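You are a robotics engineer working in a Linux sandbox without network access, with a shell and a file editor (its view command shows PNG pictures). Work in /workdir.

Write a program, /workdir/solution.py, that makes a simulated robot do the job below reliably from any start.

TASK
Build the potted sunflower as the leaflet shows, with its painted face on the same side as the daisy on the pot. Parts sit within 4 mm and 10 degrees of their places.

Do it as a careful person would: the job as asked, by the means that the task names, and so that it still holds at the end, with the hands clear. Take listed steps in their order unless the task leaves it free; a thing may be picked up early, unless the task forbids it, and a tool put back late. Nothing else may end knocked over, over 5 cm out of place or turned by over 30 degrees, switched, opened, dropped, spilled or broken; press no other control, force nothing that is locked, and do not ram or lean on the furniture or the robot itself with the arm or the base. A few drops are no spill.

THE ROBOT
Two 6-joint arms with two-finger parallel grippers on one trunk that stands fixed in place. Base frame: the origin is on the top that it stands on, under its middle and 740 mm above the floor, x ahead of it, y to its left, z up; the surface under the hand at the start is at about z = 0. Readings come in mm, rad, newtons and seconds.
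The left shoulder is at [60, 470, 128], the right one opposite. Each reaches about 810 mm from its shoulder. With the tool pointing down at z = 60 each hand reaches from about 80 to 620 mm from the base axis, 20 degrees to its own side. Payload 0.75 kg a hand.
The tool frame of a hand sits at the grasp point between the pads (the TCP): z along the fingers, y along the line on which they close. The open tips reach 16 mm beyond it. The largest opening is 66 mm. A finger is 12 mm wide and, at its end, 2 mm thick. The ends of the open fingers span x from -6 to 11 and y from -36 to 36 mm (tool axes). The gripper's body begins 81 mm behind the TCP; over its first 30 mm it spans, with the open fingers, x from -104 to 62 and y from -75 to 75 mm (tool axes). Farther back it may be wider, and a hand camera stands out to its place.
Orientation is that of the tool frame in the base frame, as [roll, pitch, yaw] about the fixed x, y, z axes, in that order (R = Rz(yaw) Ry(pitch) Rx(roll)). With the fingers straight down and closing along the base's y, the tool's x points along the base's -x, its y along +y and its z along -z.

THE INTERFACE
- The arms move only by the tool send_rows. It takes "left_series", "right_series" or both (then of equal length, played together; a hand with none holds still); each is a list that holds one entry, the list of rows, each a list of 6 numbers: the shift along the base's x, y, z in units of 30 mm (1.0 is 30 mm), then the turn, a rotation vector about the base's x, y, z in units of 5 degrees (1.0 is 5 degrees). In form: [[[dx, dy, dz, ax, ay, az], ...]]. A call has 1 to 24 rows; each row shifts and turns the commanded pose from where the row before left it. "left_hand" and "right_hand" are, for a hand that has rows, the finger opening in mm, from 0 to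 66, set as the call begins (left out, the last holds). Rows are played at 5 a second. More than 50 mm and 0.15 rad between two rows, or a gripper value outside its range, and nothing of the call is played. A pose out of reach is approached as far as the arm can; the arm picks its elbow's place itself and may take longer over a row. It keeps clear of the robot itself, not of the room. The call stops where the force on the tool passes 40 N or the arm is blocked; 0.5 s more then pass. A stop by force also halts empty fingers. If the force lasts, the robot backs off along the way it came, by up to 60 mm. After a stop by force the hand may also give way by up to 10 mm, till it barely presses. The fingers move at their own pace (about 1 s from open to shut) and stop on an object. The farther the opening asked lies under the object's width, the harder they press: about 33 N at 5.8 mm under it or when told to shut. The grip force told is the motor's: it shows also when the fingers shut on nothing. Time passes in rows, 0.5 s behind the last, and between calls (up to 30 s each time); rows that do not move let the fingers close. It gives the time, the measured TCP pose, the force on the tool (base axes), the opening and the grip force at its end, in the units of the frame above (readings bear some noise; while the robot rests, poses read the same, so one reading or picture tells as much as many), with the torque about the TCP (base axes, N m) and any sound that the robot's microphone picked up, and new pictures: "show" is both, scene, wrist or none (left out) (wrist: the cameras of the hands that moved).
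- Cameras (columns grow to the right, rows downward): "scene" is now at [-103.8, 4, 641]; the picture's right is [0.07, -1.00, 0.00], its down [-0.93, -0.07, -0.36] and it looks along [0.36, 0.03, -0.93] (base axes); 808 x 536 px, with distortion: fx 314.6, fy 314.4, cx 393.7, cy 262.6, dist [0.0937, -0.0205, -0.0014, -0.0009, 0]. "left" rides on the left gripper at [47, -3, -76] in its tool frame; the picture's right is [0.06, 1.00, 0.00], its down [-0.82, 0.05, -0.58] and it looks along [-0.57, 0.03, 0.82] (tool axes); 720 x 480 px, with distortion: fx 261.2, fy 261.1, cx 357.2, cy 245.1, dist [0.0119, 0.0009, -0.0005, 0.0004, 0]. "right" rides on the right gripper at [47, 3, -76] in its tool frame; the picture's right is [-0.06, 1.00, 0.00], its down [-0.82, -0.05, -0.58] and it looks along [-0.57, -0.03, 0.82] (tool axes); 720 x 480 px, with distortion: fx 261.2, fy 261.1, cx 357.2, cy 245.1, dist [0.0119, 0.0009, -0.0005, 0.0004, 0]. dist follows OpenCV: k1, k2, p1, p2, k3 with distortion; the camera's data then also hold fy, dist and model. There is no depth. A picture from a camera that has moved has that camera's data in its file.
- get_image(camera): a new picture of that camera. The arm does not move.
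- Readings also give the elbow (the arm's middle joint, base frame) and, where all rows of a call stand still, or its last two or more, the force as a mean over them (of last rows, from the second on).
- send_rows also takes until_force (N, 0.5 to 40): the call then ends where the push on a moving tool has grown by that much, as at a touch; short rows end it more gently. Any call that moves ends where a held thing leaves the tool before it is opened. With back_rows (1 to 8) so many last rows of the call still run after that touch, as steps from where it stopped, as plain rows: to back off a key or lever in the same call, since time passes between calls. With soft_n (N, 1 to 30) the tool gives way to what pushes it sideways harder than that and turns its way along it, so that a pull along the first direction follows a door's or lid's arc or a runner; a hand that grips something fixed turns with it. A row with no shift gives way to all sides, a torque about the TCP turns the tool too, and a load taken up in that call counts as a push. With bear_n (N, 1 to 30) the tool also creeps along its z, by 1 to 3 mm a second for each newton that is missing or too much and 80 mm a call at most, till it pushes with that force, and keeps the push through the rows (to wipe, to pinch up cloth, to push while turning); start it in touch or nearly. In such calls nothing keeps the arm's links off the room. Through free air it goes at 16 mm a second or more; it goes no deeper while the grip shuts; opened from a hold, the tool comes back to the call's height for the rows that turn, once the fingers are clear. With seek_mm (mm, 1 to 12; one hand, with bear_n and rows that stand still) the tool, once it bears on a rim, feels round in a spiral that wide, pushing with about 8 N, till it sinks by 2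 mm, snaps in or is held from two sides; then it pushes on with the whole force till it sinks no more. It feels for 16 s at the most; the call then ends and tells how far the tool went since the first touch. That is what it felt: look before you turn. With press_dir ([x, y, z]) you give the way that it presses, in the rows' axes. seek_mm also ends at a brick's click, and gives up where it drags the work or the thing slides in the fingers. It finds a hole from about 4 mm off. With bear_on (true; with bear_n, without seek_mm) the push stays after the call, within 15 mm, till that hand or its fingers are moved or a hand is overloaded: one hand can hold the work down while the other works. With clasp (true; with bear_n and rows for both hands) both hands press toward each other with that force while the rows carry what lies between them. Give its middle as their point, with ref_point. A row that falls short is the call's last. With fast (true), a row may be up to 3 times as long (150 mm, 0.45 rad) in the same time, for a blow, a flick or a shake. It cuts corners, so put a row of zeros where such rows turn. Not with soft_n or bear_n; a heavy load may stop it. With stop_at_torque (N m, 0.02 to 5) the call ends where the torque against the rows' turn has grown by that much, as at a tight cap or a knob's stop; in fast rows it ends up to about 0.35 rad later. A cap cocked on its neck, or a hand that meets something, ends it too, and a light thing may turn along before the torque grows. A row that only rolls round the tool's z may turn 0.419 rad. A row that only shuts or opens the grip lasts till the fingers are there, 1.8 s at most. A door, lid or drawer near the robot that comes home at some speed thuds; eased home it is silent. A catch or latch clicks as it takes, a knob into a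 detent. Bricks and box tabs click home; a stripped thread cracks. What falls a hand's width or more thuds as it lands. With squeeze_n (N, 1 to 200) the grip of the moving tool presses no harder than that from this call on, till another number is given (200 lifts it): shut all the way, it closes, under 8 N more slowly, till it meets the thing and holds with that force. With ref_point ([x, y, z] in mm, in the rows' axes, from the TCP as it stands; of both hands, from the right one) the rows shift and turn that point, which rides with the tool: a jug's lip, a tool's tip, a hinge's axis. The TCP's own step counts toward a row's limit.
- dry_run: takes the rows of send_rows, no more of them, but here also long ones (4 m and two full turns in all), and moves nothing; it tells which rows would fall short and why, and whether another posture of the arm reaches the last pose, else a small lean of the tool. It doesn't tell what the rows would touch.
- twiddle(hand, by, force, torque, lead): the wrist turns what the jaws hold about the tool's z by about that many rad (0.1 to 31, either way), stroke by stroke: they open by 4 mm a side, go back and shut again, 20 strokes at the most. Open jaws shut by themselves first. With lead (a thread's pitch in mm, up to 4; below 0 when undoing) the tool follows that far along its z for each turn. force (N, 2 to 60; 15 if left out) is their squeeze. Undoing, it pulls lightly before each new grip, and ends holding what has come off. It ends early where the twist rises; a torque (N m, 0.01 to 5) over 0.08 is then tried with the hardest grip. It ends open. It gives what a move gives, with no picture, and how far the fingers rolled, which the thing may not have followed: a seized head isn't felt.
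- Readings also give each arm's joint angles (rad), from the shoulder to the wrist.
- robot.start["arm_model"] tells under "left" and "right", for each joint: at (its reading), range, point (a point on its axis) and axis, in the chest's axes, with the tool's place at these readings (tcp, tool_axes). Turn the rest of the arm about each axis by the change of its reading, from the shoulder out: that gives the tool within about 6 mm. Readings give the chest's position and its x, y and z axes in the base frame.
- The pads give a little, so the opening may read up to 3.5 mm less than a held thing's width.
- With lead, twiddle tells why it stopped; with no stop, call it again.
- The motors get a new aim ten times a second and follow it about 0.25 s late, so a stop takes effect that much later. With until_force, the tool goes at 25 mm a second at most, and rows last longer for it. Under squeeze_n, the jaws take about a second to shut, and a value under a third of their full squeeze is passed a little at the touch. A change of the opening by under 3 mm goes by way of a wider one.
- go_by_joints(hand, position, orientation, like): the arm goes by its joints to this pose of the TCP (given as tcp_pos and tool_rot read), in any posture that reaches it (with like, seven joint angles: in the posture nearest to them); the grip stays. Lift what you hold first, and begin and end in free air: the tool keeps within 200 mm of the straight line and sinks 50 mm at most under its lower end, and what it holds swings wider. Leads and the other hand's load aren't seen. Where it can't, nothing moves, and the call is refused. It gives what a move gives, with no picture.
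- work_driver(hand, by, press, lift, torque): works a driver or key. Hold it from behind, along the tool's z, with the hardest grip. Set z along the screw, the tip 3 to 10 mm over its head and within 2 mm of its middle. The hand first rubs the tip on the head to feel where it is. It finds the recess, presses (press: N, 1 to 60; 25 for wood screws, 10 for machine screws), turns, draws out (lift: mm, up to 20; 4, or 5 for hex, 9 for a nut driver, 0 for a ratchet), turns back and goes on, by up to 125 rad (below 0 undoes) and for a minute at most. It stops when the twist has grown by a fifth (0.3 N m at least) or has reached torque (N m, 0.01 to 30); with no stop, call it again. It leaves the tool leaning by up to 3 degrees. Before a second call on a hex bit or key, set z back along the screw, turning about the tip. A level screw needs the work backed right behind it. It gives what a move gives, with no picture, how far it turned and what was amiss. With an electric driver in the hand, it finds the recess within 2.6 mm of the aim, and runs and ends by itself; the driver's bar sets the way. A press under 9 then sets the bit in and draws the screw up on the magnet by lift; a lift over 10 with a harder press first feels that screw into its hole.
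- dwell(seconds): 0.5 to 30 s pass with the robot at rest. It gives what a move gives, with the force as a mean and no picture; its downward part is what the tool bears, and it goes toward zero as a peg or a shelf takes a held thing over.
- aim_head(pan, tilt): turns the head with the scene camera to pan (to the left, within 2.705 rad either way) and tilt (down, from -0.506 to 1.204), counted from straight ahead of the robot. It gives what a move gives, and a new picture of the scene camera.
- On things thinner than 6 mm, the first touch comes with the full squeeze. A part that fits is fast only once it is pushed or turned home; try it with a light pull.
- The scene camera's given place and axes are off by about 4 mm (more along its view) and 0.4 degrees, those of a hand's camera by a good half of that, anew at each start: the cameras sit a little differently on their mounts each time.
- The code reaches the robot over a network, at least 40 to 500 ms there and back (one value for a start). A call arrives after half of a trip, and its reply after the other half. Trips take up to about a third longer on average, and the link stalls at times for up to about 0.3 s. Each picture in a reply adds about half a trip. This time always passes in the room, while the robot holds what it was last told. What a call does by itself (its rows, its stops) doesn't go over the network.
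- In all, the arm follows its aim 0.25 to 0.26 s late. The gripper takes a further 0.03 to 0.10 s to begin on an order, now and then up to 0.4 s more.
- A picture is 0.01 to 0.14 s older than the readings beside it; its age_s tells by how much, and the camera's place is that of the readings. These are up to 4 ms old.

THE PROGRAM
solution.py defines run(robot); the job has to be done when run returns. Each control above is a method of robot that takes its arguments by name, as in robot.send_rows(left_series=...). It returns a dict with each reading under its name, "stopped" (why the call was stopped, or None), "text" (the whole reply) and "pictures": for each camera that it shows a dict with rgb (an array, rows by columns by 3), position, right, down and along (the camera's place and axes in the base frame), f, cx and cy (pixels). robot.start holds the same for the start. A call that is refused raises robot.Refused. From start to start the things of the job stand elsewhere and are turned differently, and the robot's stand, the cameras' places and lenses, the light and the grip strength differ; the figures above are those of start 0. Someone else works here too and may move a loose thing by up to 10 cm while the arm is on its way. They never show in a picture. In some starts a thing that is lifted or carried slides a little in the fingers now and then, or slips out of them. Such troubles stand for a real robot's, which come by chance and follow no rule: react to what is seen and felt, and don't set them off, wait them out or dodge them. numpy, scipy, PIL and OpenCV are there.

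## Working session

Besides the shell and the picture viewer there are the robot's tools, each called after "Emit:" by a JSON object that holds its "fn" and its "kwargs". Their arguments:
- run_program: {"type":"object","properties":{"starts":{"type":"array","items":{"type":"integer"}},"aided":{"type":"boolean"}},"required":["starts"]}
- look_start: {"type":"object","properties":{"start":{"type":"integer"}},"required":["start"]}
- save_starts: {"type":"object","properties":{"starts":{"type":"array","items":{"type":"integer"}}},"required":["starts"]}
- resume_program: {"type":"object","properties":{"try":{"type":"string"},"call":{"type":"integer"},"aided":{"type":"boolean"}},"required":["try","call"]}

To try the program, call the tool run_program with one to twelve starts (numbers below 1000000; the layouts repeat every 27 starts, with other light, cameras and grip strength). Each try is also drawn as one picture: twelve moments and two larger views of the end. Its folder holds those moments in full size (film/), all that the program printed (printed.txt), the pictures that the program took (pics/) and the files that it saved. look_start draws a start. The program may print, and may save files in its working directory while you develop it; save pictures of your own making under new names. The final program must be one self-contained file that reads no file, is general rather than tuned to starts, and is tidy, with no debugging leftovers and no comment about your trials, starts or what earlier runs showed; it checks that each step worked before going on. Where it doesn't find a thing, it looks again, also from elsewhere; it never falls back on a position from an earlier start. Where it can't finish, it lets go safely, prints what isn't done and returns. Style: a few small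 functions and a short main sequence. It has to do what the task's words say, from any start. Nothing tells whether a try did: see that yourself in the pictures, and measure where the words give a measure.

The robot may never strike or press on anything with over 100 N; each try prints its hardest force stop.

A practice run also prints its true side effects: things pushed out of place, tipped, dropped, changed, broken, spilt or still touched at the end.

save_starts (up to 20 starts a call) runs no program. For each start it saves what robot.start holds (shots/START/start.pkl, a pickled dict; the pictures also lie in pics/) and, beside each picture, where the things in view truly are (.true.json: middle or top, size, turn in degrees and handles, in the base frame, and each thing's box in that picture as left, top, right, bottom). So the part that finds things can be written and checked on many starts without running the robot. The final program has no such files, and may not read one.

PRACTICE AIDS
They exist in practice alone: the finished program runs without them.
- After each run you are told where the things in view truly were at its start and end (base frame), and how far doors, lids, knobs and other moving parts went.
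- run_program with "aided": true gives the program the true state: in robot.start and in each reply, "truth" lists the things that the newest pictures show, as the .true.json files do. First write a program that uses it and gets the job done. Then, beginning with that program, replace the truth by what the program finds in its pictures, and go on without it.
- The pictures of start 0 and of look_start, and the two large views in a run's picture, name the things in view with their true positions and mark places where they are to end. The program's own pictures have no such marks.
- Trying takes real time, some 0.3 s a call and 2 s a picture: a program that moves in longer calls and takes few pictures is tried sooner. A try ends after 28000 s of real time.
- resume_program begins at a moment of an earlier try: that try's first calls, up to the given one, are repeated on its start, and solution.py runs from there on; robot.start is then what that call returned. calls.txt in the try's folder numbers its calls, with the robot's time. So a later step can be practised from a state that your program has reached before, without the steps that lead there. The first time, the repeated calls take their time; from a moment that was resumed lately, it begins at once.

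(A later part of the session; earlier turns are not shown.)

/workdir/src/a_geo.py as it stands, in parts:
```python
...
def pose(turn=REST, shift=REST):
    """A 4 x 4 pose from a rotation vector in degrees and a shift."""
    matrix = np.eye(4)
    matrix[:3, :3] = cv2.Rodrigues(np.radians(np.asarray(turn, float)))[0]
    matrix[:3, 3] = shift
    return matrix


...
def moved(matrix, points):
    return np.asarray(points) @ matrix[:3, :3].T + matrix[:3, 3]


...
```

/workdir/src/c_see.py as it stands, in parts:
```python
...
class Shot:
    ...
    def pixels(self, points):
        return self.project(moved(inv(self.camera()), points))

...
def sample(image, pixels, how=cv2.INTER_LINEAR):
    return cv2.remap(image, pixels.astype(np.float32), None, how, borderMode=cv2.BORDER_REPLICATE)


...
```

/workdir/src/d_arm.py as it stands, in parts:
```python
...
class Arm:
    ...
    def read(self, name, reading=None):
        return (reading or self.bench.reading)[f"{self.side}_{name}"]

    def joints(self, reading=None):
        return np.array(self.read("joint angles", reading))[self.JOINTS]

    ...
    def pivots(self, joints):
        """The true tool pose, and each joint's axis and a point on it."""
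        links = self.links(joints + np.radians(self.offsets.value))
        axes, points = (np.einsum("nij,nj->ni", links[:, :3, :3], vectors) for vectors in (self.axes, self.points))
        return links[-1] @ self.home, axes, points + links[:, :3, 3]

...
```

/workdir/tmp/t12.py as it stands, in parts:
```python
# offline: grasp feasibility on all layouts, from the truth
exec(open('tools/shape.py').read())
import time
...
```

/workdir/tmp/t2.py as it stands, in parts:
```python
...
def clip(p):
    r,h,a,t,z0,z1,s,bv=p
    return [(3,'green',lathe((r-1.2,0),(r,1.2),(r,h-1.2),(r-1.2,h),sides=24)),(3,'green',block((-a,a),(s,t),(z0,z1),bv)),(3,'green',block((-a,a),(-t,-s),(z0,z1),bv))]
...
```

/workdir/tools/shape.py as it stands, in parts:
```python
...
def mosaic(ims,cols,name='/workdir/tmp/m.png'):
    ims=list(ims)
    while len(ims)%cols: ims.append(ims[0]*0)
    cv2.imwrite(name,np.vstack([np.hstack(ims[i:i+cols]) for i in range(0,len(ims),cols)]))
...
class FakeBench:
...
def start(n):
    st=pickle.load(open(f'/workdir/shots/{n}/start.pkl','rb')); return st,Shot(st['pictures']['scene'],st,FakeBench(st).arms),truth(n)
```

```bash
cd /workdir; ls runs; ls runs/011_start13 | head -40; cat runs/011_start13/log.txt | cut -c1-260
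```

```text
002_start1
004_start2
005_start13
005_start8
006_start13
007_start13
008_start13
009_start13
010_start13
011_start13
calls.txt
film
film.png
fit_0007_001_calibrate.jpg
fit_0009_003_calibrate.jpg
fit_0028_011_calibrate.jpg
fit_0030_013_calibrate.jpg
fit_0045_021_calibrate.jpg
fit_0045_022_calibrate.jpg
fit_0059_023_locate.jpg
fit_0059_024_locate.jpg
fit_0059_025_locate.jpg
fit_0059_026_locate.jpg
fit_0059_027_locate.jpg
fit_0065_028_pick.jpg
fit_0088_029_place.jpg
fit_0107_030_sight_in.jpg
fit_0109_031_sight_in.jpg
fit_0168_032_locate.jpg
fit_0168_033_locate.jpg
fit_0168_034_locate.jpg
fit_0168_035_locate.jpg
fit_0168_036_locate.jpg
fit_0172_037_pick.jpg
fit_0196_038_place.jpg
fit_0216_039_sight_in.jpg
fit_0231_040_sight_in.jpg
fit_0305_041_locate.jpg
fit_0305_042_locate.jpg
fit_0305_043_locate.jpg
fit_0305_044_locate.jpg
fit_0305_045_locate.jpg
fit_0309_046_pick.jpg
fit_0338_047_place.jpg
fit_0352_048_sight_in.jpg
fit_0367_049_sight_in.jpg
fit_0419_050_locate.jpg
fit_0419_051_locate.jpg
fit_0419_052_locate.jpg
fit_0419_053_locate.jpg
[5] survey [] 3.5s  pot[1.1 2.  2.1]y76.0t0.0/0 leaflet[-1.9 -1.2 -0.5]y-1.0t0.0/0 disc[-1.   3.3  0. ]y-2.0t0.0/93 leaves[ 2.1 -0.9 -5.4]y176.0t0.0/0 stem[-0.8  0.4  0. ]y149.0t0.0/0 clip[-3.8 -0.3  3.5]y-179.0t0.0/0
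[7] fit calibrate ['hand'] 221/284 [-0.   0.3  0.2 -2.7 -1.1  0.5]
[9] fit calibrate ['hand'] 230/284 [ 0.2  0.3  0.3 -2.7 -1.4  0.9]
[28] fit calibrate ['hand'] 241/271 [ 0.1 -0.1  0.1  0.6 -1.8 -2.7]
[30] fit calibrate ['hand'] 206/292 [-0.  -0.2 -0.   0.4 -1.8 -2. ]
[45] fit calibrate ['hand', 'pot'] 221/284 141/173 191/284 167/179 178/212 166/199 239/259 162/183 187/215 193/212 240/270 128/174 152/294 161/182 202/210 193/205 238/255 169/203 205/227 160/178 [-0.  -0.  -0.4 -1.7 -1.4 -0. ] [-1.1 -0.1  0.2  2.4  0.8  4.3] [
[45] daisy_turn [] 0.3s -76
[45] fit calibrate ['hand', 'pot'] 220/284 147/173 182/284 167/179 184/215 169/199 257/257 160/179 188/213 194/213 241/270 131/174 143/294 163/184 208/210 195/206 253/256 169/203 205/224 161/177 [ 0.  -0.   0.1 -0.2 -1.  -0. ] [-1.  -0.1  0.3  2.4  0.8  4.3] [
[45] calibrate [] 39.8s  pot[-1.6  0.6  2. ]y-0.3t0.0/0
[51] survey [] 2.2s  pot[-1.6  0.6  2. ]y-0.3t0.0/0 leaflet[-1.9 -1.2 -0.5]y-1.0t0.0/0 disc[-0.1  4.6  0. ]y-2.0t0.0/93 leaves[ 1.8 -0.8 -5.4]y176.0t0.0/0 stem[-0.8  0.4  0. ]y149.0t0.0/0 clip[-3.8 -0.3  3.5]y-179.0t0.0/0
[59] fit locate ['stem', 'stem'] 103/131 116/171 99/147 [-0.3  0.1 30.3 -0.8  2.3 -0.8]
[59] fit locate ['stem', 'stem'] 103/130 116/171 99/147 [-0.2 -0.2  0.5  2.4 -1.2 -0.8]
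[59] fit locate ['stem', 'stem'] 103/130 116/171 99/147 [ -0.2  -0.2 -29.4  -0.4   0.3  -0.8]
[59] fit locate ['stem', 'stem'] 103/131 116/171 99/147 [-0.3  0.1 30.4 -0.2  0.4 -0.8]
[59] fit locate ['stem', 'stem'] 23/77 0/97 1/79 [-21.    2.5 -15.2  10.9   8.8  -2.3]
[59] locate ['right', 'stem'] 6.3s  pot[-1.6  0.6  2. ]y-0.3t0.0/0 stem[-3.2  0.9 -0.8]y89.5t0.3/0
[59] choose_grasp ['right', 'stem'] 4.1s lean 0
[64]   settle right (1.5, 4) -> None 2 calls, miss [-0.7  0.  -0.2  0.2  1.  -3.1] w 65.9
[65] fit pick ['stem'] 68/85 [-0.1 -0.1 -0.2 -0.1  0.2 -0.2]
[73]   glide right (10,) -> True 7 calls, miss [-0.  -0.  -0.1  0.4 -0.7 -0.7] w 30.0
[75]   settle right () -> None 2 calls, miss [-0.1  0.  -0.1  0.4 -0.4  0.8] w 30.0
[84]   glide right (4, 20) -> True 8 calls, miss [-0.1 -0.1  0.1 -0.3  0.2 -0.7] w 9.0
[84]       (-0.6 -1.5 -31.9 F0) (-0.6 -2.7 -28.3 F-2) (0.2 -1.6 -24.6 F-2) (0.6 -1.6 -20.2 F-3) (1.3 -0.2 -13.5 F-2) (1.2 -0.8 -8.2 F-2) (0.0 -0.1 -4.9 F-2) (-0.3 0.2 -0.7 F-3)
[87]   glide right (15, 20) -> True 3 calls, miss [ 0.   0.1  0.1 -0.8  0.5  0.2] w 9.0
[87] pick ['right', 'stem'] 12.0s  pot[-1.6  0.6  2. ]y-0.3t0.0/0 stem[-3.1  1.  -0.6]y-0.5t0.4/1
[88] fit place ['stem'] 100/117 [ 0.5  0.6  0.9 -0.3  0.8  0.2]
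[93]   glide right (10,) -> True 3 calls, miss [-0.6 -0.1  0.  -0.5  1.7 -4.6] w 9.0
[98]   settle right (1, 2) -> None 5 calls, miss [ 0.1  0.1  0.2 -0.4 -0.6  0. ] w 9.0
[101]    LAG left [ 62.8  -8.  -47.1  35.9 376.6 239.9] t: 291.4 left_tcp_pos: [135.4, 433.1, 354.4] left_tool_rot: [-3.009, 0.375, 3.009] left_force: [0.2, 0.6, 1.7] left_moment: [0.01, 0.07, -0.06] left_grip_width: 65.7 left_finger_force: 0.1 left_joint 
[103] STOPPED stopped in row 16 (left hand): the force on the tool passed its limit at 48 N (the readings are from after the stop); the commanded pose is now the measured one
[105]    LAG left [ 2.6 -2.8 -4.5 -0.9  9.6 -0.2] t: 307.8 left_tcp_pos: [214.7, 82.6, 131.8] left_tool_rot: [2.431, -0.338, -1.127] left_force: [-0.6, 0.9, 1.5] left_mean force: [-0.67, 1.48, 0.76] left_moment: [0.02, -0.04, -0.06] left_grip_width: 
[107] fit sight_in ['stem', 'pot'] 67/77 92/101 140/167 184/228 94/107 158/175 [-0.1 -0.5 -0.9  0.  -0.1 -0.3] [ 0.   0.1  0.1 -0.8  0.4  0.3]
[107] sight_in ['right', 'stem'] 1.4s  pot[-1.4  1.5  2.4]y-0.2t0.1/0 stem[-1.7  0.4 -0.9]y-0.3t0.4/1
[108]   settle right (0.4, 2) -> None 1 calls, miss [-0.2 -0.1  0.4  0.2 -0.2  1.9] w 9.0
[109] fit sight_in ['stem', 'pot'] 67/77 92/101 141/168 188/229 128/164 177/222 93/97 151/165 [-0.  -0.1  0.2  0.1 -0.1  0.2] [-0.1 -0.1 -0.   0.2 -0.1 -0.4]
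[109] sight_in ['right', 'stem'] 1.5s  pot[-1.5  1.1  2. ]y-0.3t0.1/0 stem[-1.4  0.9 -1.4]y-0.2t0.2/0
[123]   settle right (0.35, 2) -> None 14 calls, miss [ 0.1 -0.2 -0.1  1.  -0.1  0.6] w 9.0
[131]   glide right (1.5, 7) -> True 8 calls, miss [-0.1  0.1  0.1  0.4  0.2  0.2] w 9.0
[131]       (1.4 0.1 10.9 F0) (1.1 0.3 7.7 F2) (1.1 -0.4 5.4 F2) (1.1 -0.3 5.3 F2) (0.2 0.2 0.2 F1) (0.3 0.1 0.3 F0) (0.4 -0.1 0.4 F0) (0.4 0.2 0.2 F1)
[147]   glide right (2.5, 10) -> False 16 calls, miss [ 1.1 -0.3  0.   0.1  0.2 18.3] w 9.1
[147]       (0.5 0.4 43.8 F2) (0.3 0.4 42.6 F2) (0.1 -0.0 39.0 F1) (0.1 -0.0 36.8 F1) (0.3 0.2 34.4 F1) (0.2 0.2 32.8 F1) (0.0 -0.2 29.3 F2) (-0.0 -0.0 28.2 F0) (0.3 0.0 25.6 F1) (0.2 -0.1 19.8 F0) (0.6 -0.4 19.1 F1) (0.6 -0.3 19.1 F1) (0.5 -0.3 18.6 F3) (0.0 
[157]   glide right (10, 20) -> True 8 calls, miss [ 0.2  0.   0.2 -0.8 -0.   0.1] w 26.0
[157] let_go ['right', 'stem'] 0.1s  pot[-1.5  1.1  2. ]y-0.3t0.1/0 stem[-1.1  1.4 -1.8]y-0.2t1.3/0
[157] place ['right', 'stem'] 17.0s  pot[-1.5  1.1  2. ]y-0.3t0.1/0 stem[-1.1  1.4 -1.8]y-0.2t1.3/0
[159]    LAG left [-1.6 -2.1 -3.7 -0.4  6.  -4.6] t: 368.8 left_tcp_pos: [205.3, 419.1, 296.9] left_tool_rot: [3.134, 0.068, 2.998] left_force: [0.3, -1.5, -1.8] left_mean force: [0.0, -1.34, -2.08] left_moment: [-0.08, -0.08, 0.08] left_grip_width: 
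[161] survey [] 2.4s  pot[-1.5  1.1  2. ]y-0.3t0.1/0 leaflet[-1.9 -1.2 -0.5]y-1.0t0.0/0 stem[-1.1  1.4 -1.8]y-0.2t1.3/0 disc[-0.8  3.9  0. ]y-2.0t0.0/93 leaves[ 2.2 -1.6 -5.4]y176.0t0.0/0 clip[-3.7 -0.3  3.5]y-179.0t0.0/0
[168] fit locate ['leaves', 'leaves'] 208/217 165/184 145/147 [-0.3 -0.2  3.6 -5.   1.9  4.7]
[168] fit locate ['leaves', 'leaves'] 208/217 165/184 145/147 [-0.3 -0.2  3.6 -1.6 -1.7  4.7]
[168] fit locate ['leaves', 'leaves'] 208/217 165/184 145/147 [-0.3 -0.2 -6.4 -1.8 -1.4  4.7]
[168] fit locate ['leaves', 'leaves'] 20/143 12/110 22/211 [ 7.6 -3.2 -9.9  6.  -2.2 -0. ]
[168] fit locate ['leaves', 'leaves'] 50/237 16/184 25/149 [  8.4 -13.5   5.4   0.6   2.9   1.4]
[168] locate ['right', 'leaves'] 6.8s  pot[-1.5  1.1  2. ]y-0.3t0.1/0 leaves[-2.8  0.3 -0.7]y179.6t0.4/0
[168] choose_grasp ['right', 'leaves'] 2.3s lean 20
[171]   settle right (1.5, 4) -> None 2 calls, miss [-0.5  0.4 -0.1 -0.6 -0.3 -0.8] w 65.9
[172] fit pick ['leaves'] 254/256 [ 0.6  0.1  0.   0.2 -0.3 -0.1]
[178]   glide right (10,) -> True 5 calls, miss [-0.1  0.1 -0.  -0.5 -0.1  1.6] w 43.8
[183]   settle right () -> None 5 calls, miss [ 0.2 -0.1  0.   0.6  0.1 -0.7] w 44.2
[193]   glide right (4, 20) -> True 9 calls, miss [-0.1 -0.  -0.  -0.3 -0.2 -1.1] w 22.6
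[193]       (-1.4 -1.9 -31.5 F-2) (-2.0 -2.9 -28.1 F-3) (-1.3 -2.1 -23.6 F-2) (-0.1 -1.3 -19.0 F-3) (-0.3 -0.5 -13.7 F-2) (0.0 0.1 -10.5 F-3) (0.0 0.4 -7.6 F-3) (-0.8 0.1 -2.7 F-4) (-0.3 -0.2 -1.1 F-3)
[195]   glide right (15, 20) -> True 2 calls, miss [ 0.  -0.2 -0.3  1.2 -0.2  0.7] w 22.6
[195] pick ['right', 'leaves'] 9.8s  pot[-1.5  1.1  2. ]y-0.3t0.1/0 leaves[-2.6  0.9  0.5]y179.5t0.4/0
[196] fit place ['leaves'] 289/291 [-0.4 -0.2  0.2  0.2  0.9 -0.7]
[197]    LAG left [-1.7 -2.6 -3.6 -0.5  7.1 -1.9] t: 435.6 left_tcp_pos: [205.2, 420.4, 299.3] left_tool_rot: [3.134, 0.077, 3.002] left_force: [0.6, -0.7, 0.0] left_mean force: [0.09, -0.18, -0.01] left_moment: [0.03, 0.03, 0.02] left_grip_width: 65
[200]   glide right (10,) -> True 2 calls, miss [-0.5  0.4 -0.3  1.   0.3 -3.8] w 22.5
[205]   settle right (1, 2) -> None 5 calls, miss [ 0.1 -0.1 -0.   0.8  0.5 -1.7] w 22.5
[207]    LAG left [-1.  -1.1 -4.5 -0.9  9.3 -7.8] t: 466.1 left_tcp_pos: [159.0, 98.0, 199.4] left_tool_rot: [2.247, 0.834, 0.485] left_force: [-0.8, 3.6, -1.0] left_mean force: [-0.88, 3.32, -0.94] left_moment: [-0.02, 0.0, -0.08] left_grip_width: 6
[209] STOPPED stopped in row 5 (left hand): the arm was blocked (upper arm on something outside); the commanded pose is now the measured one
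[210] STOPPED stopped in row 3 (left hand): the arm was blocked (upper arm on something outside); the commanded pose is now the measured one
[211] STOPPED stopped in row 3 (left hand): the arm was blocked (upper arm on something outside); the commanded pose is now the measured one
[212] STOPPED stopped in row 3 (left hand): the arm was blocked (upper arm on something outside); the commanded pose is now the measured one
[214]    LAG left [ 3.8 -1.6 -0.2  3.6  3.2 -6. ] t: 522.3 left_tcp_pos: [81.9, 73.5, 210.2] left_tool_rot: [2.222, 0.904, 1.555] left_force: [1.1, 3.1, 0.2] left_mean force: [2.16, 3.75, -0.44] left_moment: [0.06, 0.05, -0.05] left_grip_width: 65.7 
[216] fit sight_in ['leaves', 'stem'] 82/106 143/167 66/76 168/183 214/226 33/67 [-3.1  0.4 -8.9  0.7 -0.5  1.6] [-0.5 -1.5 -0.2  1.3 -1.9 -0.3]
[216] sight_in ['right', 'leaves'] 1.2s  pot[-1.5  1.1  2. ]y-0.3t0.1/0 leaves[-3.2  0.4  0.1]y179.5t1.5/2
[230]   settle right (0.4, 2) -> None 14 calls, miss [ 0.3 -0.1  0.   0.2  1.7 -0.7] w 22.5
[231] fit sight_in ['leaves', 'stem'] 85/109 144/167 63/76 166/182 68/77 167/176 202/223 32/59 [-0.1 -0.1 -0.2  0.3  0.4 -0.1] [ 0.   0.1  0.2  0.1 -0.4  0.8]
[231] sight_in ['right', 'leaves'] 1.8s  pot[-1.5  1.1  2. ]y-0.3t0.1/0 leaves[-2.9  0.5 -0.2]y179.8t0.3/0
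[237]   settle right (0.35, 2) -> None 6 calls, miss [-0.1 -0.1  0.1 -0.1 -0.  -0.2] w 22.5
[245]   glide right (1.5, 7) -> True 8 calls, miss [ 0.1 -0.1  0.4  0.1 -0.2  1.5] w 22.5
[245]       (0.3 1.3 11.7 F0) (0.5 1.9 10.3 F3) (-0.3 0.8 7.7 F2) (-0.5 0.0 5.4 F1) (-0.5 -0.3 3.9 F1) (0.0 -0.7 2.2 F1) (0.1 -0.6 2.3 F1) (0.1 -0.2 1.5 F1)
[281]   glide right (2.5, 10) -> False 36 calls, miss [ 1.2 -0.1 -0.2  0.5  2.1 22.9] w 22.5
[281]       (0.1 0.1 103.8 F2) (0.3 -0.1 99.9 F1) (0.3 0.0 98.8 F2) (0.3 0.2 95.9 F3) (0.5 0.6 94.3 F1) (0.2 -0.0 90.6 F0) (0.4 0.5 89.7 F3) (0.4 0.2 85.9 F1) (0.5 -0.5 82.0 F2) (0.4 -0.2 80.1 F2) (0.5 -0.8 77.0 F1) (1.0 0.0 74.6 F2) (1.3 1.0 72.8 F1) (1.0 -0.
[285]    LAG right [ -1.9   0.9   0.2   0.2  -3.3 -24.8] t: 595.4 left_tcp_pos: [79.2, 71.1, 212.1] left_tool_rot: [2.224, 0.913, 1.552] left_force: [-0.2, -0.6, 0.8] left_moment: [0.01, -0.03, -0.02] left_grip_width: 65.7 left_finger_force: 0.0 left_joint 
[286]    LAG right [ -1.6   0.7   0.4   0.8  -1.9 -23.3] t: 596.4 left_tcp_pos: [79.2, 71.1, 212.1] left_tool_rot: [2.224, 0.913, 1.552] left_force: [0.5, 1.2, 0.0] left_moment: [0.01, 0.01, 0.02] left_grip_width: 65.7 left_finger_force: 0.1 left_joint angl
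[287]    LAG right [ -1.7   0.8   0.2   0.9  -1.7 -24.3] t: 597.4 left_tcp_pos: [79.2, 71.1, 212.1] left_tool_rot: [2.224, 0.913, 1.552] left_force: [0.5, 0.4, 0.3] left_moment: [0.03, 0.02, 0.02] left_grip_width: 65.7 left_finger_force: 0.1 left_joint angl
[288]    LAG right [ -1.8   0.9   0.3   0.6  -1.3 -24.8] t: 598.4 left_tcp_pos: [79.2, 71.1, 212.1] left_tool_rot: [2.224, 0.913, 1.552] left_force: [0.2, -0.6, -0.2] left_moment: [0.04, 0.03, 0.03] left_grip_width: 65.7 left_finger_force: 0.1 left_joint an
[289]    LAG right [ -1.7   0.6   0.4   1.1  -0.9 -22. ] t: 599.4 left_tcp_pos: [79.2, 71.1, 212.1] left_tool_rot: [2.224, 0.913, 1.552] left_force: [-0.2, 0.4, -0.1] left_moment: [0.02, -0.01, 0.02] left_grip_width: 65.7 left_finger_force: 0.1 left_joint a
[290]    LAG right [ -1.6   0.3   0.7   1.7   0.1 -23.3] t: 600.5 left_tcp_pos: [79.2, 71.1, 212.1] left_tool_rot: [2.224, 0.913, 1.552] left_force: [-0.1, 0.7, -1.1] left_moment: [0.01, -0.04, 0.0] left_grip_width: 65.7 left_finger_force: 0.0 left_joint an
[291]    LAG right [ -1.8   0.4   0.8   0.9  -0.1 -23.9] t: 601.5 left_tcp_pos: [79.2, 71.1, 212.1] left_tool_rot: [2.224, 0.913, 1.552] left_force: [-0.3, 0.9, -0.1] left_moment: [0.02, -0.04, -0.03] left_grip_width: 65.7 left_finger_force: 0.0 left_joint 
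[292]    LAG right [ -1.6   0.5   0.7   0.6   0.5 -24.8] t: 602.5 left_tcp_pos: [79.2, 71.1, 212.1] left_tool_rot: [2.224, 0.913, 1.552] left_force: [0.0, -0.3, 0.4] left_moment: [0.0, 0.01, 0.02] left_grip_width: 65.7 left_finger_force: 0.1 left_joint angl
[293]    LAG right [ -1.7   0.6   0.6   0.3   0.8 -23.1] t: 603.5 left_tcp_pos: [79.2, 71.1, 212.1] left_tool_rot: [2.224, 0.913, 1.552] left_force: [0.2, -0.2, 0.9] left_moment: [-0.01, 0.03, 0.0] left_grip_width: 65.7 left_finger_force: 0.0 left_joint ang
[294]    LAG right [ -1.6   0.6   0.7  -0.    1.7 -23.4] t: 604.5 left_tcp_pos: [79.0, 71.2, 212.1] left_tool_rot: [2.224, 0.913, 1.552] left_force: [-0.2, 0.6, 0.5] left_moment: [0.01, 0.0, 0.01] left_grip_width: 65.7 left_finger_force: 0.0 left_joint angl
[295]    LAG right [ -1.6   0.7   0.8  -0.7   2.1 -23.1] t: 605.6 left_tcp_pos: [79.0, 71.2, 212.1] left_tool_rot: [2.224, 0.913, 1.552] left_force: [0.2, 0.8, 0.2] left_moment: [0.01, 0.01, 0.0] left_grip_width: 65.7 left_finger_force: 0.0 left_joint angle
[295]   glide right (10, 20) -> True 12 calls, miss [ 0.1  0.1  0.2 -1.3 -0.2  0.7] w 39.4
[295] let_go ['right', 'leaves'] 0.1s  pot[-1.5  1.1  2. ]y-0.3t0.1/0 leaves[-2.4  1.7 -1.8]y179.5t1.0/0
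[295] place ['right', 'leaves'] 57.4s  pot[-1.5  1.1  2. ]y-0.3t0.1/0 leaves[-2.4  1.7 -1.8]y179.5t1.0/0
[299] survey [] 2.5s  pot[-1.5  1.1  2. ]y-0.3t0.1/0 leaflet[-1.9 -1.2 -0.5]y-1.0t0.0/0 stem[-4.   0.5 -1.3]y-0.2t0.2/0 leaves[-2.4  1.7 -1.8]y179.5t1.0/0 disc[-1.2  3.1  0. ]y-2.0t0.0/93 clip[-3.8 -0.3  3.5]y-179.0t0.0/0
[305] fit locate ['clip', 'clip'] 103/107 99/100 88/109 [ 0.4  0.4 -1.9  0.3 -1.  -1.7]
[305] fit locate ['clip', 'clip'] 103/107 100/101 89/110 [ 0.4  0.5 -1.9 -1.  -2.6 -1.7]
[305] fit locate ['clip', 'clip'] 35/109 8/114 38/119 [-11.7  12.6  -0.6   4.4   4.7   2.7]
[305] fit locate ['clip', 'clip'] 36/112 11/114 28/117 [21.6 15.4 -6.7  0.9 -1.6  1.5]
[305] fit locate ['clip', 'clip'] 103/107 100/101 89/110 [ 0.3  0.5 18.1 -0.  -2.7 -1.7]
[305] locate ['right', 'clip'] 4.8s  pot[-1.5  1.1  2. ]y-0.3t0.1/0 clip[-2.8 -0.2  1.8]y179.1t0.6/0
[305] choose_grasp ['right', 'clip'] 1.2s lean 10
[308]   settle right (1.5, 4) -> None 2 calls, miss [ 0.   0.3 -0.  -0.3 -0.5 -1.9] w 65.7
[309] fit pick ['clip'] 98/101 [-0.6  0.1 -0.2  0.2  0.4  0.3]
[314]   glide right (10,) -> True 4 calls, miss [0.3 0.  0.1 0.5 0.7 0.3] w 35.8
[326]   settle right () -> None 12 calls, miss [-0.1 -0.2  0.2  0.4  0.5 -0.9] w 35.8
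[336]   glide right (4, 20) -> True 9 calls, miss [ 0.3  0.1  0.  -0.1 -0.5 -0.3] w 15.3
[336]       (-1.4 -1.2 -31.3 F-2) (-1.2 -0.5 -26.6 F-3) (-2.0 0.9 -22.3 F-2) (-0.7 1.2 -19.2 F-3) (-1.0 0.8 -15.7 F-3) (0.8 0.9 -10.1 F-3) (0.9 0.3 -6.6 F-3) (0.7 0.3 -3.3 F-2) (-0.1 -0.5 -0.3 F-3)
[337]   glide right (15, 20) -> True 1 calls, miss [-0.2  0.1 -0.1 -1.  -1.1  0.3] w 15.3
[337] pick ['right', 'clip'] 6.7s  pot[-1.5  1.1  2. ]y-0.3t0.1/0 clip[-3.1 -0.5  2.1]y179.6t0.5/0
[338] fit place ['clip'] 79/83 [ 0.7  1.1  0.5 -0.3  0.4 -0.7]
[343]   glide right (10,) -> True 2 calls, miss [-0.9  0.4 -0.1  0.3  1.  -7. ] w 15.3
[345]   settle right (1, 2) -> None 2 calls, miss [-0.2  0.2  0.  -0.3  0.4 -1.3] w 15.3
[352] fit sight_in ['clip', 'stem'] 52/58 101/107 54/62 96/123 63/69 0/0 [-0.5 -1.2 -0.  -0.7 -0.1 -0.3] [-0.3  0.2 -0.1 -0.7  1.2  2.8]
[352] sight_in ['right', 'clip'] 1.3s  pot[-1.5  1.1  2. ]y-0.3t0.1/0 clip[-2.9  0.7  2.2]y179.8t1.4/2
[366]   settle right (0.4, 2) -> None 14 calls, miss [ 0.3  0.   0.   0.4 -0.6  2.8] w 15.3
[367] fit sight_in ['clip', 'stem'] 53/58 101/108 53/61 95/122 52/59 95/124 64/73 0/0 [ 0.   0.1 -0.1 -0.2 -0.2  0. ] [-0.1  0.2 -0.2 -0.2 -0.3 -0. ]
[367] sight_in ['right', 'clip'] 1.7s  pot[-1.5  1.1  2. ]y-0.3t0.1/0 clip[-2.5  0.9  1.9]y179.8t0.4/0
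[374]   settle right (0.35, 2) -> None 7 calls, miss [ 0.1 -0.  -0.1 -0.1 -0.1  0.8] w 15.3
[382]   glide right (1.5, 7) -> True 8 calls, miss [-0.2 -0.1  0.2  0.1  0.2 -1.8] w 15.3
[382]       (0.2 0.4 10.1 F2) (0.1 0.7 9.9 F2) (-0.6 -0.2 5.1 F0) (-1.5 -0.5 5.0 F-1) (-1.6 -0.7 5.0 F1) (-1.4 1.4 -0.5 F0) (-1.8 1.4 -0.5 F1) (0.1 0.2 -1.8 F1)
[389]   glide right (2.5, 10) -> False 7 calls, miss [ 1.5 -0.3  0.1  0.  -0.7 25.7] w 15.3
[389]       (0.5 0.1 29.1 F1) (0.8 0.6 26.5 F1) (-0.1 0.6 25.9 F6) (-0.2 0.5 25.9 F6) (0.5 0.4 25.9 F8) (0.2 0.4 25.8 F10) (0.0 -0.7 25.7 F14)
[396]   glide right (10, 20) -> True 5 calls, miss [-0.4 -0.  -0.1  0.4 -0.4 -4.6] w 31.0
[396] let_go ['right', 'clip'] 0.1s  pot[-1.5  1.1  2. ]y-0.3t0.1/0 clip[-1.8  1.2  0.7]y179.6t1.6/0
[396] place ['right', 'clip'] 6.9s  pot[-1.5  1.1  2. ]y-0.3t0.1/0 clip[-1.8  1.2  0.7]y179.6t1.6/0
[400] survey [] 2.4s  pot[-1.5  1.1  2. ]y-0.3t0.1/0 leaflet[-1.9 -1.2 -0.5]y-1.0t0.0/0 stem[-3.3  0.6  1.5]y-0.5t0.4/0 leaves[-3.4  1.7 -1.8]y179.5t1.0/0 clip[-1.8  1.2  0.7]y179.6t1.6/0 disc[-0.7  3.7  0. ]y-2.0t0.0/93
[401] STOPPED stopped in row 10 (left hand): the arm was blocked (upper arm on something outside); the commanded pose is now the measured one
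[402] STOPPED stopped in row 4 (left hand): the arm was blocked (upper arm on something outside); the commanded pose is now the measured one
[403] STOPPED stopped in row 3 (left hand): the arm was blocked (upper arm on something outside); the commanded pose is now the measured one
[406] STOPPED stopped in row 6 (left hand): the arm was blocked (upper arm on something outside); the commanded pose is now the measured one
[409] STOPPED stopped in row 4 (left hand): the arm was blocked (upper arm on something outside); the commanded pose is now the measured one
[410] STOPPED stopped in row 5 (left hand): the arm was blocked (upper arm on something outside); the commanded pose is now the measured one
[411] STOPPED stopped in row 3 (left hand): the arm was blocked (upper arm on something outside); the commanded pose is now the measured one
[412] STOPPED stopped in row 3 (left hand): the arm was blocked (upper arm on something outside); the commanded pose is now the measured one
[413] STOPPED stopped in row 3 (left hand): the arm was blocked (upper arm on something outside); the commanded pose is now the measured one
[414] STOPPED stopped in row 3 (left hand): the arm was blocked (upper arm on something outside); the commanded pose is now the measured one
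[415] STOPPED stopped in row 3 (left hand): the arm was blocked (upper arm on something outside); the commanded pose is now the measured one
[416] STOPPED stopped in row 4 (left hand): the arm was blocked (upper arm on something outside); the commanded pose is now the measured one
[417] STOPPED stopped in row 3 (left hand): the arm was blocked; the commanded pose is now the measured one
[419] fit locate ['disc', 'disc'] 99/151 122/169 131/184 [ 2.9  1.7  2.6  3.6  1.5 -1.3]
[419] fit locate ['disc', 'disc'] 85/150 122/168 130/184 [ 2.6 -5.7 -5.6  8.4  4.4 -1.3]
[419] fit locate ['disc', 'disc'] 99/151 122/168 131/185 [ 2.6  4.3  2.5 -1.4  5.5 -1.1]
[419] fit locate ['disc', 'disc'] 101/151 122/169 128/184 [  2.4  -4.8 -13.6   4.4   6.6  -1.3]
[419] fit locate ['disc', 'disc'] 51/151 53/177 69/180 [ 3.3  0.2  2.4  0.8  3.3 -1.8]
[419] locate ['left', 'disc'] 9.8s  pot[-1.5  1.1  2. ]y-0.3t0.1/0 disc[-1.4 -0.1 -1.3]y0.6t3.3/93
[419] choose_grasp ['left', 'disc'] 1.4s lean 20
[420] STOPPED stopped in row 19 (left hand): the arm was blocked (upper arm on something outside); the commanded pose is now the measured one
[420] !! pick Trouble('the left arm was stopped: stopped in row 19 (left hand): the arm was blocked (upper arm on something outside); the commanded pose is now the measured one')
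[420] Traceback (most recent call last):
  File "solution.py", line 961, in run
    try: _run(Spy(robot))
         ~~~~^^^^^^^^^^^^
  File "solution.py", line 883, in run
    pick(bench, arm, step)
    ~~~~^^^^^^^^^^^^^^^^^^
  File "solution.py", line 919, in g
    try: r=f(*a,**k)
           ~^^^^^^^^
  File "solution.py", line 797, in pick
    travel(bench, arm, arm.solve(lifted(thing.pose() @ hold, step.rise)), 66)
    ~~~~~~^^^^^^^^^^^^^^^^^^^^^^^^^^^^^^^^^^^^^^^^^^^^^^^^^^^^^^^^^^^^^^^^^^^
  File "solution.py", line 616, in travel
    return arm.follow([*vias, goal] if trial else [goal], opening)
           ~~~~~~~~~~^^^^^^^^^^^^^^^^^^^^^^^^^^^^^^^^^^^^^^^^^^^^^
  File "solution.py", line 508, in follow
    self.send(commands[1:] + commands[-1:], opening)
    ~~~~~~~~~^^^^^^^^^^^^^^^^^^^^^^^^^^^^^^^^^^^^^^^
  File "solution.py", line 943, in send
    _send(self,commands,*a,**k)
    ~~~~~^^^^^^^^^^^^^^^^^^^^^^
  File "solution.py", line 493, in send
    raise Trouble(f"the {self.side} arm was stopped: {self.bench.reading['stopped']}")
<run_path>.Trouble: the left arm was stopped: stopped in row 19 (left hand): the arm was blocked (upper arm on something outside); the commanded pose is now the measured one
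```

View /workdir/start0/pics/000_scene.png

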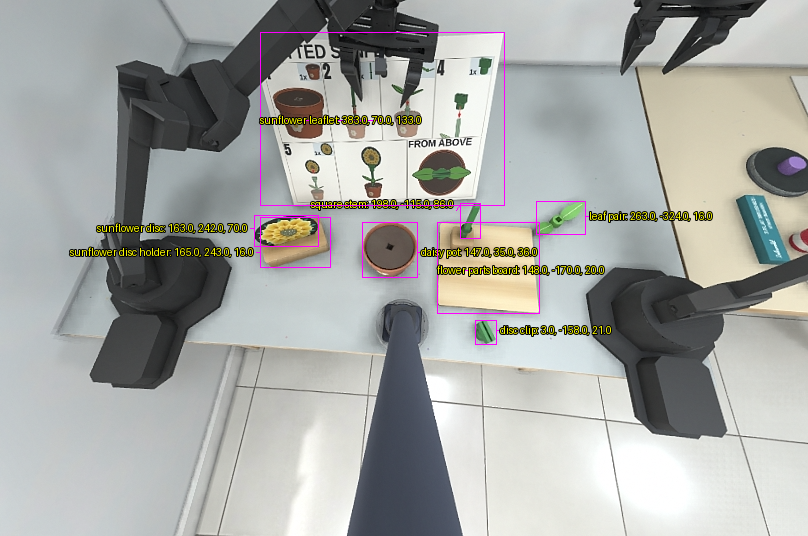

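```bash
cd /workdir; cat > tmp/t13.py <<'E'
exec(open('tools/shape.py').read())
ims=[]
xs=np.arange(-150,800,2.0); ys=np.arange(800,-800,-2.0)
for n in range(0,27,3):
    st,sh,T=start(n)
    P=np.stack(np.meshgrid(xs[::-1],ys,indexing='ij'),-1); P=np.dstack([P,np.zeros(P.shape[:2])])
    px=sh.pixels(P); im=sample(sh.rgb,px).astype(np.uint8)[...,::-1].copy()
    for y in (600,650,-600): cv2.line(im,(int((800-y)/2),0),(int((800-y)/2),600),(0,0,255),1)
    for x in (600,650): cv2.line(im,(0,int((798-x)/2)),(800,int((798-x)/2)),(0,0,255),1)
    cv2.putText(im,str(n),(5,20),0,.7,(255,0,255),2)
    ims.append(cv2.resize(im,None,fx=.75,fy=.75,interpolation=cv2.INTER_AREA))
mosaic(ims,3)
E
python tmp/t13.py
```

```text
(no output)
```

View /workdir/tmp/m.png

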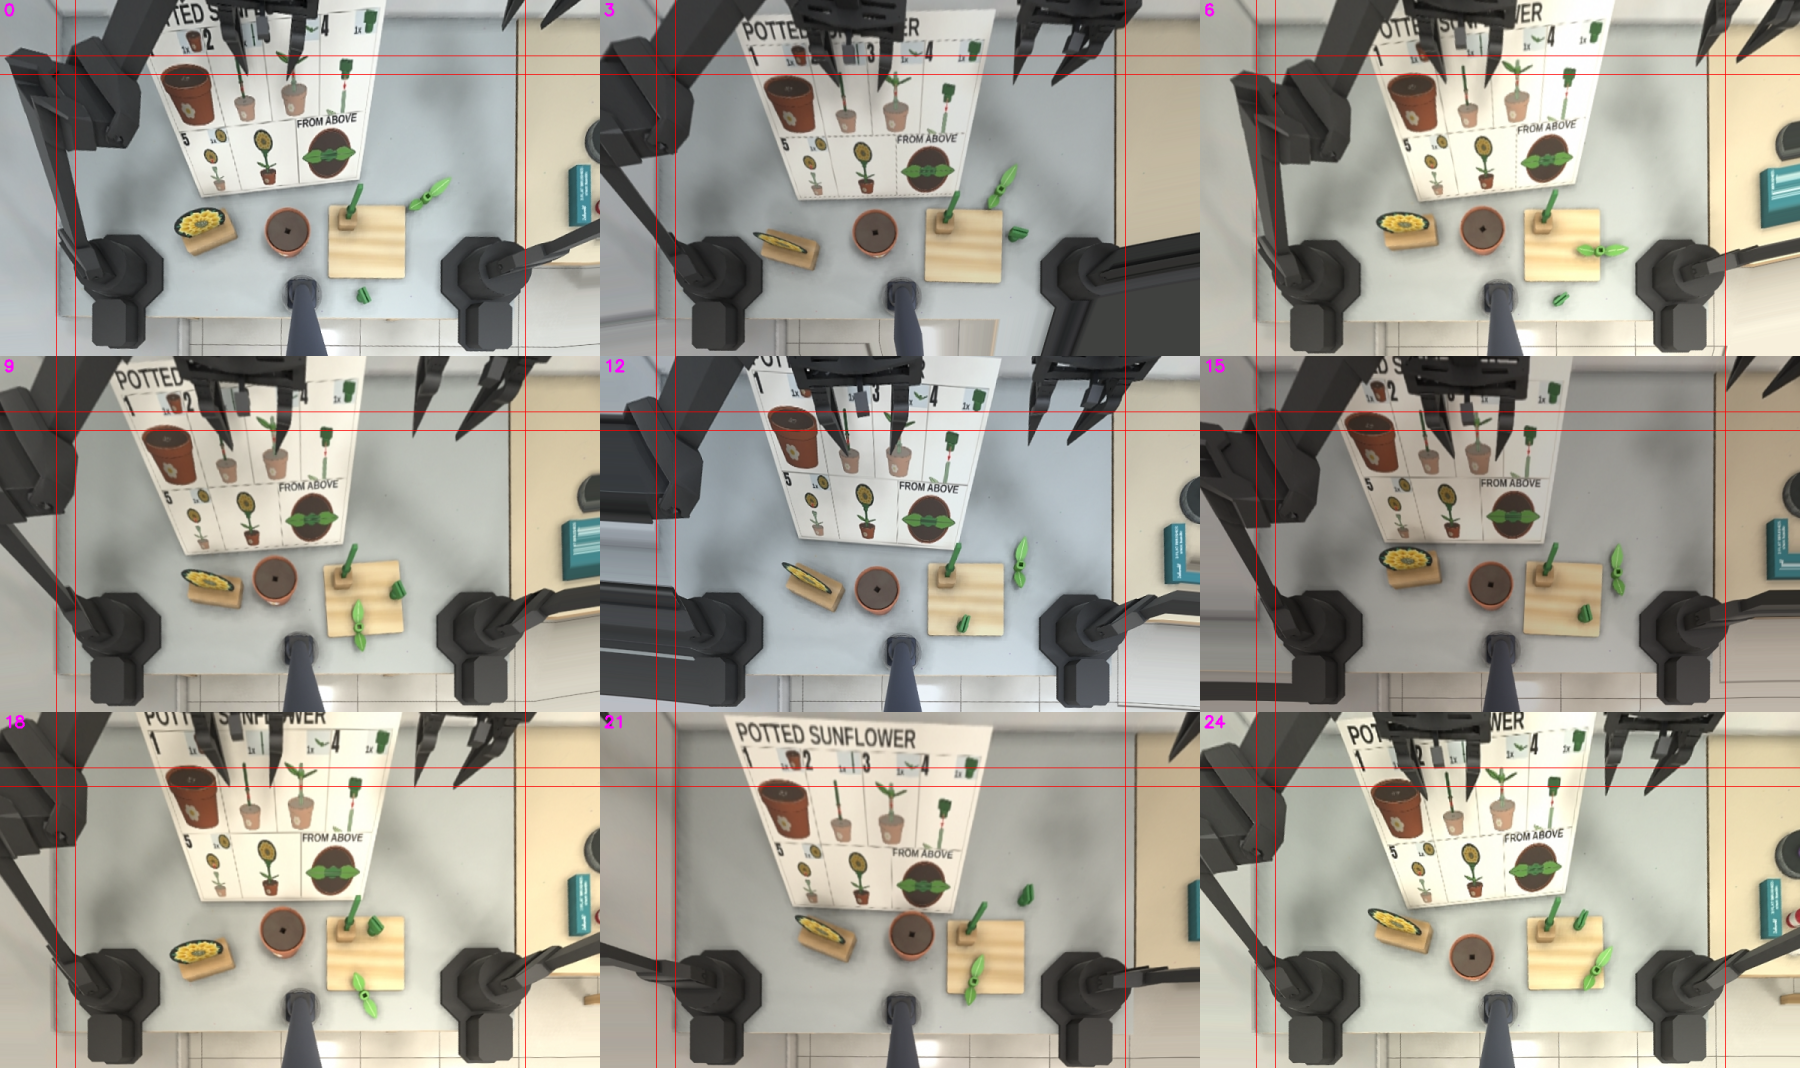

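```bash
cd /workdir; cat > tmp/t14.py <<'E'
exec(open('tools/shape.py').read())
L=pickle.load(open('runs/011_start13/log.pkl','rb'))
b=FakeBench(L[0]); a=b.arms[0]
print(a.points, a.axes, a.zero, L[0]['arm_model']['left']['range'])
for i,r in enumerate(L):
    if r.get('stopped'):
        q=a.joints(r); t,ax,p=a.pivots(q)
        up=p[2]-p[1]; corner=p[1]+moved(pose(ax[1]*-11.31),up)*300/norm(up)
        print(i,q,p[2],corner,r['left_force'],r['stopped'][:70])
print(L[100]['text'])
print(L[101]['text'])
print(L[103]['text'])
E
python tmp/t14.py; sed -n '1,70p' runs/011_start13/calls.txt | cut -c1-150
```

```text
[[ 60.1 470.   80. ]
 [ 60.1 470.  128. ]
 [198.  270.3 314.2]
 [301.  121.3 398.9]
 [352.4  46.7 441.3]
 [350.8  48.8 336.6]] [[ 0.    0.   -1.  ]
 [ 0.82  0.57  0.  ]
 [ 0.82  0.57  0.  ]
 [-0.51  0.75 -0.42]
 [ 0.82  0.57 -0.  ]
 [ 0.02 -0.02  1.  ]] [0.97 0.72 0.41 0.   2.03 0.96] [[-3.05433, 3.05433], [-1.81514, 1.22173], [0.0, 0.0], [0.03491, 3.10669], [-3.05433, 3.05433], [-1.8326, 2.19911], [-3.05433, 3.05433]]
103 [-0.32 -0.34  1.83 -0.01  2.14  0.82] [ 19.26 456.48 430.85] [-34.49 438.73 410.97] [-6.0, -15.5, 3.5] stopped in row 16 (left hand): the force on the tool passed its limit 
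209 [ 0.96 -0.62  2.53  1.55  0.55 -2.44] [-13.33 573.95 406.15] [-41.38 613.67 371.02] [-0.1, 2.9, -0.9] stopped in row 5 (left hand): the arm was blocked (upper arm on someth
210 [ 0.96 -0.62  2.52  1.56  0.56 -2.42] [-13.13 574.1  406.15] [-41.1  613.87 371.02] [0.6, -1.8, 0.0] stopped in row 3 (left hand): the arm was blocked (upper arm on someth
211 [ 0.94 -0.63  2.54  1.55  0.59 -2.38] [-16.24 574.25 405.26] [-44.81 613.29 369.78] [3.1, -6.8, 0.0] stopped in row 3 (left hand): the arm was blocked (upper arm on someth
212 [ 0.95 -0.63  2.54  1.54  0.57 -2.42] [-15.18 574.34 405.51] [-43.52 613.63 370.14] [3.0, -5.6, -0.6] stopped in row 3 (left hand): the arm was blocked (upper arm on someth
401 [ 1.02 -0.61  2.15 -0.27  1.59  0.12] [ -3.24 574.23 408.52] [-28.82 616.35 374.32] [-0.6, 1.5, -2.4] stopped in row 10 (left hand): the arm was blocked (upper arm on somet
402 [ 1.03 -0.6   2.2  -0.26  1.51  0.07] [ -2.63 573.94 408.76] [-28.13 616.2  374.66] [10.1, 0.9, 0.9] stopped in row 4 (left hand): the arm was blocked (upper arm on someth
403 [ 1.03 -0.6   2.21 -0.24  1.5   0.25] [ -2.63 573.94 408.76] [-28.13 616.2  374.66] [4.9, -0.5, -0.3] stopped in row 3 (left hand): the arm was blocked (upper arm on someth
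406 [ 1.07 -0.59  2.33 -0.04  1.29  0.07] [  2.86 573.54 410.08] [-21.19 617.06 376.53] [-0.3, -1.2, 0.2] stopped in row 6 (left hand): the arm was blocked (upper arm on someth
409 [ 1.73 -0.57  2.38 -0.41  1.33  1.16] [ 77.88 580.94 412.5 ] [ 85.87 630.72 380.  ] [0.3, 1.6, -1.6] stopped in row 4 (left hand): the arm was blocked (upper arm on someth
410 [ 1.68 -0.57  2.35 -0.36  1.34  0.73] [ 72.6  582.23 412.28] [ 78.19 632.28 379.67] [2.0, -1.1, 0.8] stopped in row 5 (left hand): the arm was blocked (upper arm on someth
411 [ 1.69 -0.57  2.42 -0.34  1.3   0.85] [ 73.27 582.15 412.28] [ 79.16 632.16 379.67] [-2.5, -6.5, -0.9] stopped in row 3 (left hand): the arm was blocked (upper arm on someth
412 [ 1.69 -0.57  2.41 -0.3   1.3   0.89] [ 73.05 582.18 412.28] [ 78.84 632.2  379.67] [-0.3, -2.8, 0.8] stopped in row 3 (left hand): the arm was blocked (upper arm on someth
413 [ 1.67 -0.58  2.43 -0.25  1.28  0.88] [ 71.54 582.92 412.05] [ 76.62 632.95 379.35] [-5.7, -7.5, 0.1] stopped in row 3 (left hand): the arm was blocked (upper arm on someth
414 [ 1.67 -0.58  2.43 -0.24  1.29  0.93] [ 71.54 582.92 412.05] [ 76.62 632.95 379.35] [-1.8, -4.5, -0.5] stopped in row 3 (left hand): the arm was blocked (upper arm on someth
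415 [ 1.67 -0.58  2.44 -0.21  1.32  0.99] [ 71.54 582.92 412.05] [ 76.62 632.95 379.35] [-2.6, -6.4, 0.0] stopped in row 3 (left hand): the arm was blocked (upper arm on someth
416 [ 1.64 -0.58  2.44 -0.15  1.29  1.04] [ 67.8  583.23 412.05] [ 71.23 633.41 379.35] [-0.8, -1.5, -1.0] stopped in row 4 (left hand): the arm was blocked (upper arm on someth
417 [ 1.67 -0.58  2.42 -0.25  1.32  1.16] [ 70.97 582.97 412.05] [ 75.8  633.03 379.35] [-1.0, 0.6, 0.6] stopped in row 3 (left hand): the arm was blocked; the commanded pose 
420 [ 1.22 -0.57  2.25  0.02  1.3  -0.11] [ 21.77 575.31 412.62] [  4.52 622.73 380.16] [0.8, -0.4, -0.8] stopped in row 19 (left hand): the arm was blocked (upper arm on somet
t: 290.0
left_tcp_pos: [136.3, 433.2, 353.9]
left_tool_rot: [-2.997, 0.363, 3.023]
left_force: [-0.8, -1.1, 0.2]
left_moment: [0.01, 0.02, -0.04]
left_grip_width: 65.7
left_finger_force: 0.0
left_joint angles: [-0.03, -0.986, 0.0, 1.847, 0.209, 1.936, -0.066]
left_elbow: [-159.1, 464.6, 342.1]
left hand out of reach, approached as far as the arm can: row 1 (row 1: the arm can't take that pose from this posture; short by 8.0 mm and 0.087 rad)
right_tcp_pos: [162.7, 27.7, 195.7]
right_tool_rot: [3.1, 0.007, 1.893]
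right_force: [-0.2, 0.0, -0.9]
right_moment: [0.06, 0.02, -0.03]
right_grip_width: 9.0
right_finger_force: 20.5
right_joint angles: [1.384, 0.553, 0.0, 0.873, -0.04, 1.702, 2.625]
right_elbow: [98.4, -264.9, 352.0]
left joints allow a turn about the tool's z of: [3.142, -3.142]
chest position: [0.1, -0.0, 128.0]
chest axes: [[1.0, 0.0, 0.0], [0.0, 1.0, 0.0], [0.0, 0.0, 1.0]]
head pan, tilt: [0.0, 1.098]
t: 291.4
left_tcp_pos: [135.4, 433.1, 354.4]
left_tool_rot: [-3.009, 0.375, 3.009]
left_force: [0.2, 0.6, 1.7]
left_moment: [0.01, 0.07, -0.06]
left_grip_width: 65.7
left_finger_force: 0.1
left_joint angles: [0.161, -0.995, 0.0, 1.848, 0.131, 1.908, 0.068]
left_elbow: [-157.0, 504.9, 339.4]
left hand out of reach, approached as far as the arm can: row 1 (row 1: the arm can't take that pose from this posture; short by 16.0 mm and 0.105 rad)
right_tcp_pos: [162.8, 27.7, 196.0]
right_tool_rot: [3.1, 0.007, 1.893]
right_force: [-0.4, 0.5, -1.6]
right_moment: [0.07, -0.02, -0.02]
right_grip_width: 9.0
right_finger_force: 20.3
right_joint angles: [1.384, 0.553, 0.0, 0.871, -0.04, 1.702, 2.625]
right_elbow: [98.4, -264.9, 352.0]
left joints allow a turn about the tool's z of: [3.491, -3.142]
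chest position: [0.1, -0.0, 128.0]
chest axes: [[1.0, 0.0, 0.0], [0.0, 1.0, 0.0], [0.0, 0.0, 1.0]]
head pan, tilt: [0.0, 1.098]
t: 298.3
left_tcp_pos: [214.1, 522.6, 278.5]
left_tool_rot: [2.768, -0.32, -1.939]
left_force: [-6.0, -15.5, 3.5]
left_moment: [1.61, -0.48, -0.33]
left_grip_width: 65.7
left_finger_force: 0.1
left_joint angles: [-0.319, -0.337, 0.0, 1.826, -0.009, 2.14, 0.819]
left_elbow: [19.3, 458.1, 430.7]
right_tcp_pos: [163.3, 27.9, 197.0]
right_tool_rot: [3.096, 0.005, 1.894]
right_force: [0.7, 2.3, 1.5]
right_moment: [-0.06, 0.05, 0.01]
right_grip_width: 9.0
right_finger_force: 19.3
right_joint angles: [1.382, 0.552, 0.0, 0.871, -0.042, 1.7, 2.623]
right_elbow: [98.2, -265.1, 353.4]
left joints allow a turn about the tool's z of: [3.665, -2.269]
chest position: [0.1, -0.1, 128.0]
chest axes: [[1.0, 0.0001, 0.0001], [-0.0001, 1.0, 0.0003], [-0.0001, -0.0003, 1.0]]
head pan, tilt: [0.0, 1.098]
stops so far: 1, the hardest at 48 N
stopped in row 16 (left hand): the force on the tool passed its limit at 48 N (the readings are from after the stop); the commanded pose is now the measured one
1 3.8 s send_rows
2 6.1 s send_rows
3 7.6 s send_rows
4 8.9 s send_rows
5 10.1 s aim_head
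6 19.3 s send_rows
7 20.1 s send_rows
8 24.9 s send_rows
9 25.7 s send_rows
10 31.6 s send_rows
11 32.4 s send_rows
12 38.6 s send_rows
13 39.4 s send_rows
14 47.5 s send_rows
15 52.2 s send_rows
16 53.0 s send_rows
17 59.7 s send_rows
18 61.9 s send_rows
19 62.8 s send_rows
20 70.1 s send_rows
21 71.7 s send_rows
22 72.5 s send_rows
23 80.7 s send_rows
24 86.2 s send_rows
25 88.6 s send_rows
26 89.4 s send_rows
27 96.6 s send_rows
28 97.4 s send_rows
29 103.9 s send_rows
30 104.7 s send_rows
31 110.3 s send_rows
32 111.2 s send_rows
33 118.6 s send_rows
34 119.4 s send_rows
35 120.2 s send_rows
36 127.8 s send_rows
37 130.5 s send_rows
38 131.3 s send_rows
39 138.7 s send_rows
40 139.5 s send_rows
41 146.8 s send_rows
42 147.6 s send_rows
43 155.9 s send_rows
44 158.9 s send_rows
45 159.7 s send_rows
46 174.9 s send_rows
47 177.5 s send_rows
48 183.7 s send_rows
49 189.1 s send_rows
50 190.1 s send_rows
51 191.3 s aim_head
52 198.6 s send_rows
53 199.8 s send_rows
54 200.6 s send_rows
55 206.2 s send_rows
56 207.0 s send_rows
57 213.7 s send_rows
58 217.5 s send_rows
59 218.3 s send_rows
60 233.0 s send_rows
61 238.4 s send_rows
62 240.6 s send_rows
63 241.4 s send_rows
64 242.2 s send_rows
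65 243.0 s send_rows
66 245.5 s send_rows
67 246.5 s send_rows
68 247.6 s send_rows
69 248.6 s send_rows
70 249.6 s send_rows
```

```bash
cd /workdir; cat > tmp/t13.py <<'E'
exec(open('tools/shape.py').read())
ims=[]
xs=np.arange(-120,120,1.0); ys=np.arange(720,560,-1.0)
for n in range(0,27):
    st,sh,T=start(n)
    P=np.stack(np.meshgrid(xs[::-1],ys,indexing='ij'),-1); P=np.dstack([P,np.zeros(P.shape[:2])])
    px=sh.pixels(P); im=sample(sh.rgb,px)[...,::-1]; im=np.clip((im-im.mean())*2+128,0,255).astype(np.uint8).copy()
    for y in (600,620,640,660): cv2.line(im,(int((720-y)),225),(int((720-y)),240),(0,0,255),1)
    cv2.putText(im,str(n),(5,20),0,.7,(255,0,255),2)
    ims.append(im)
mosaic(ims,9)
E
python tmp/t13.py
```

```text
(no output)
```

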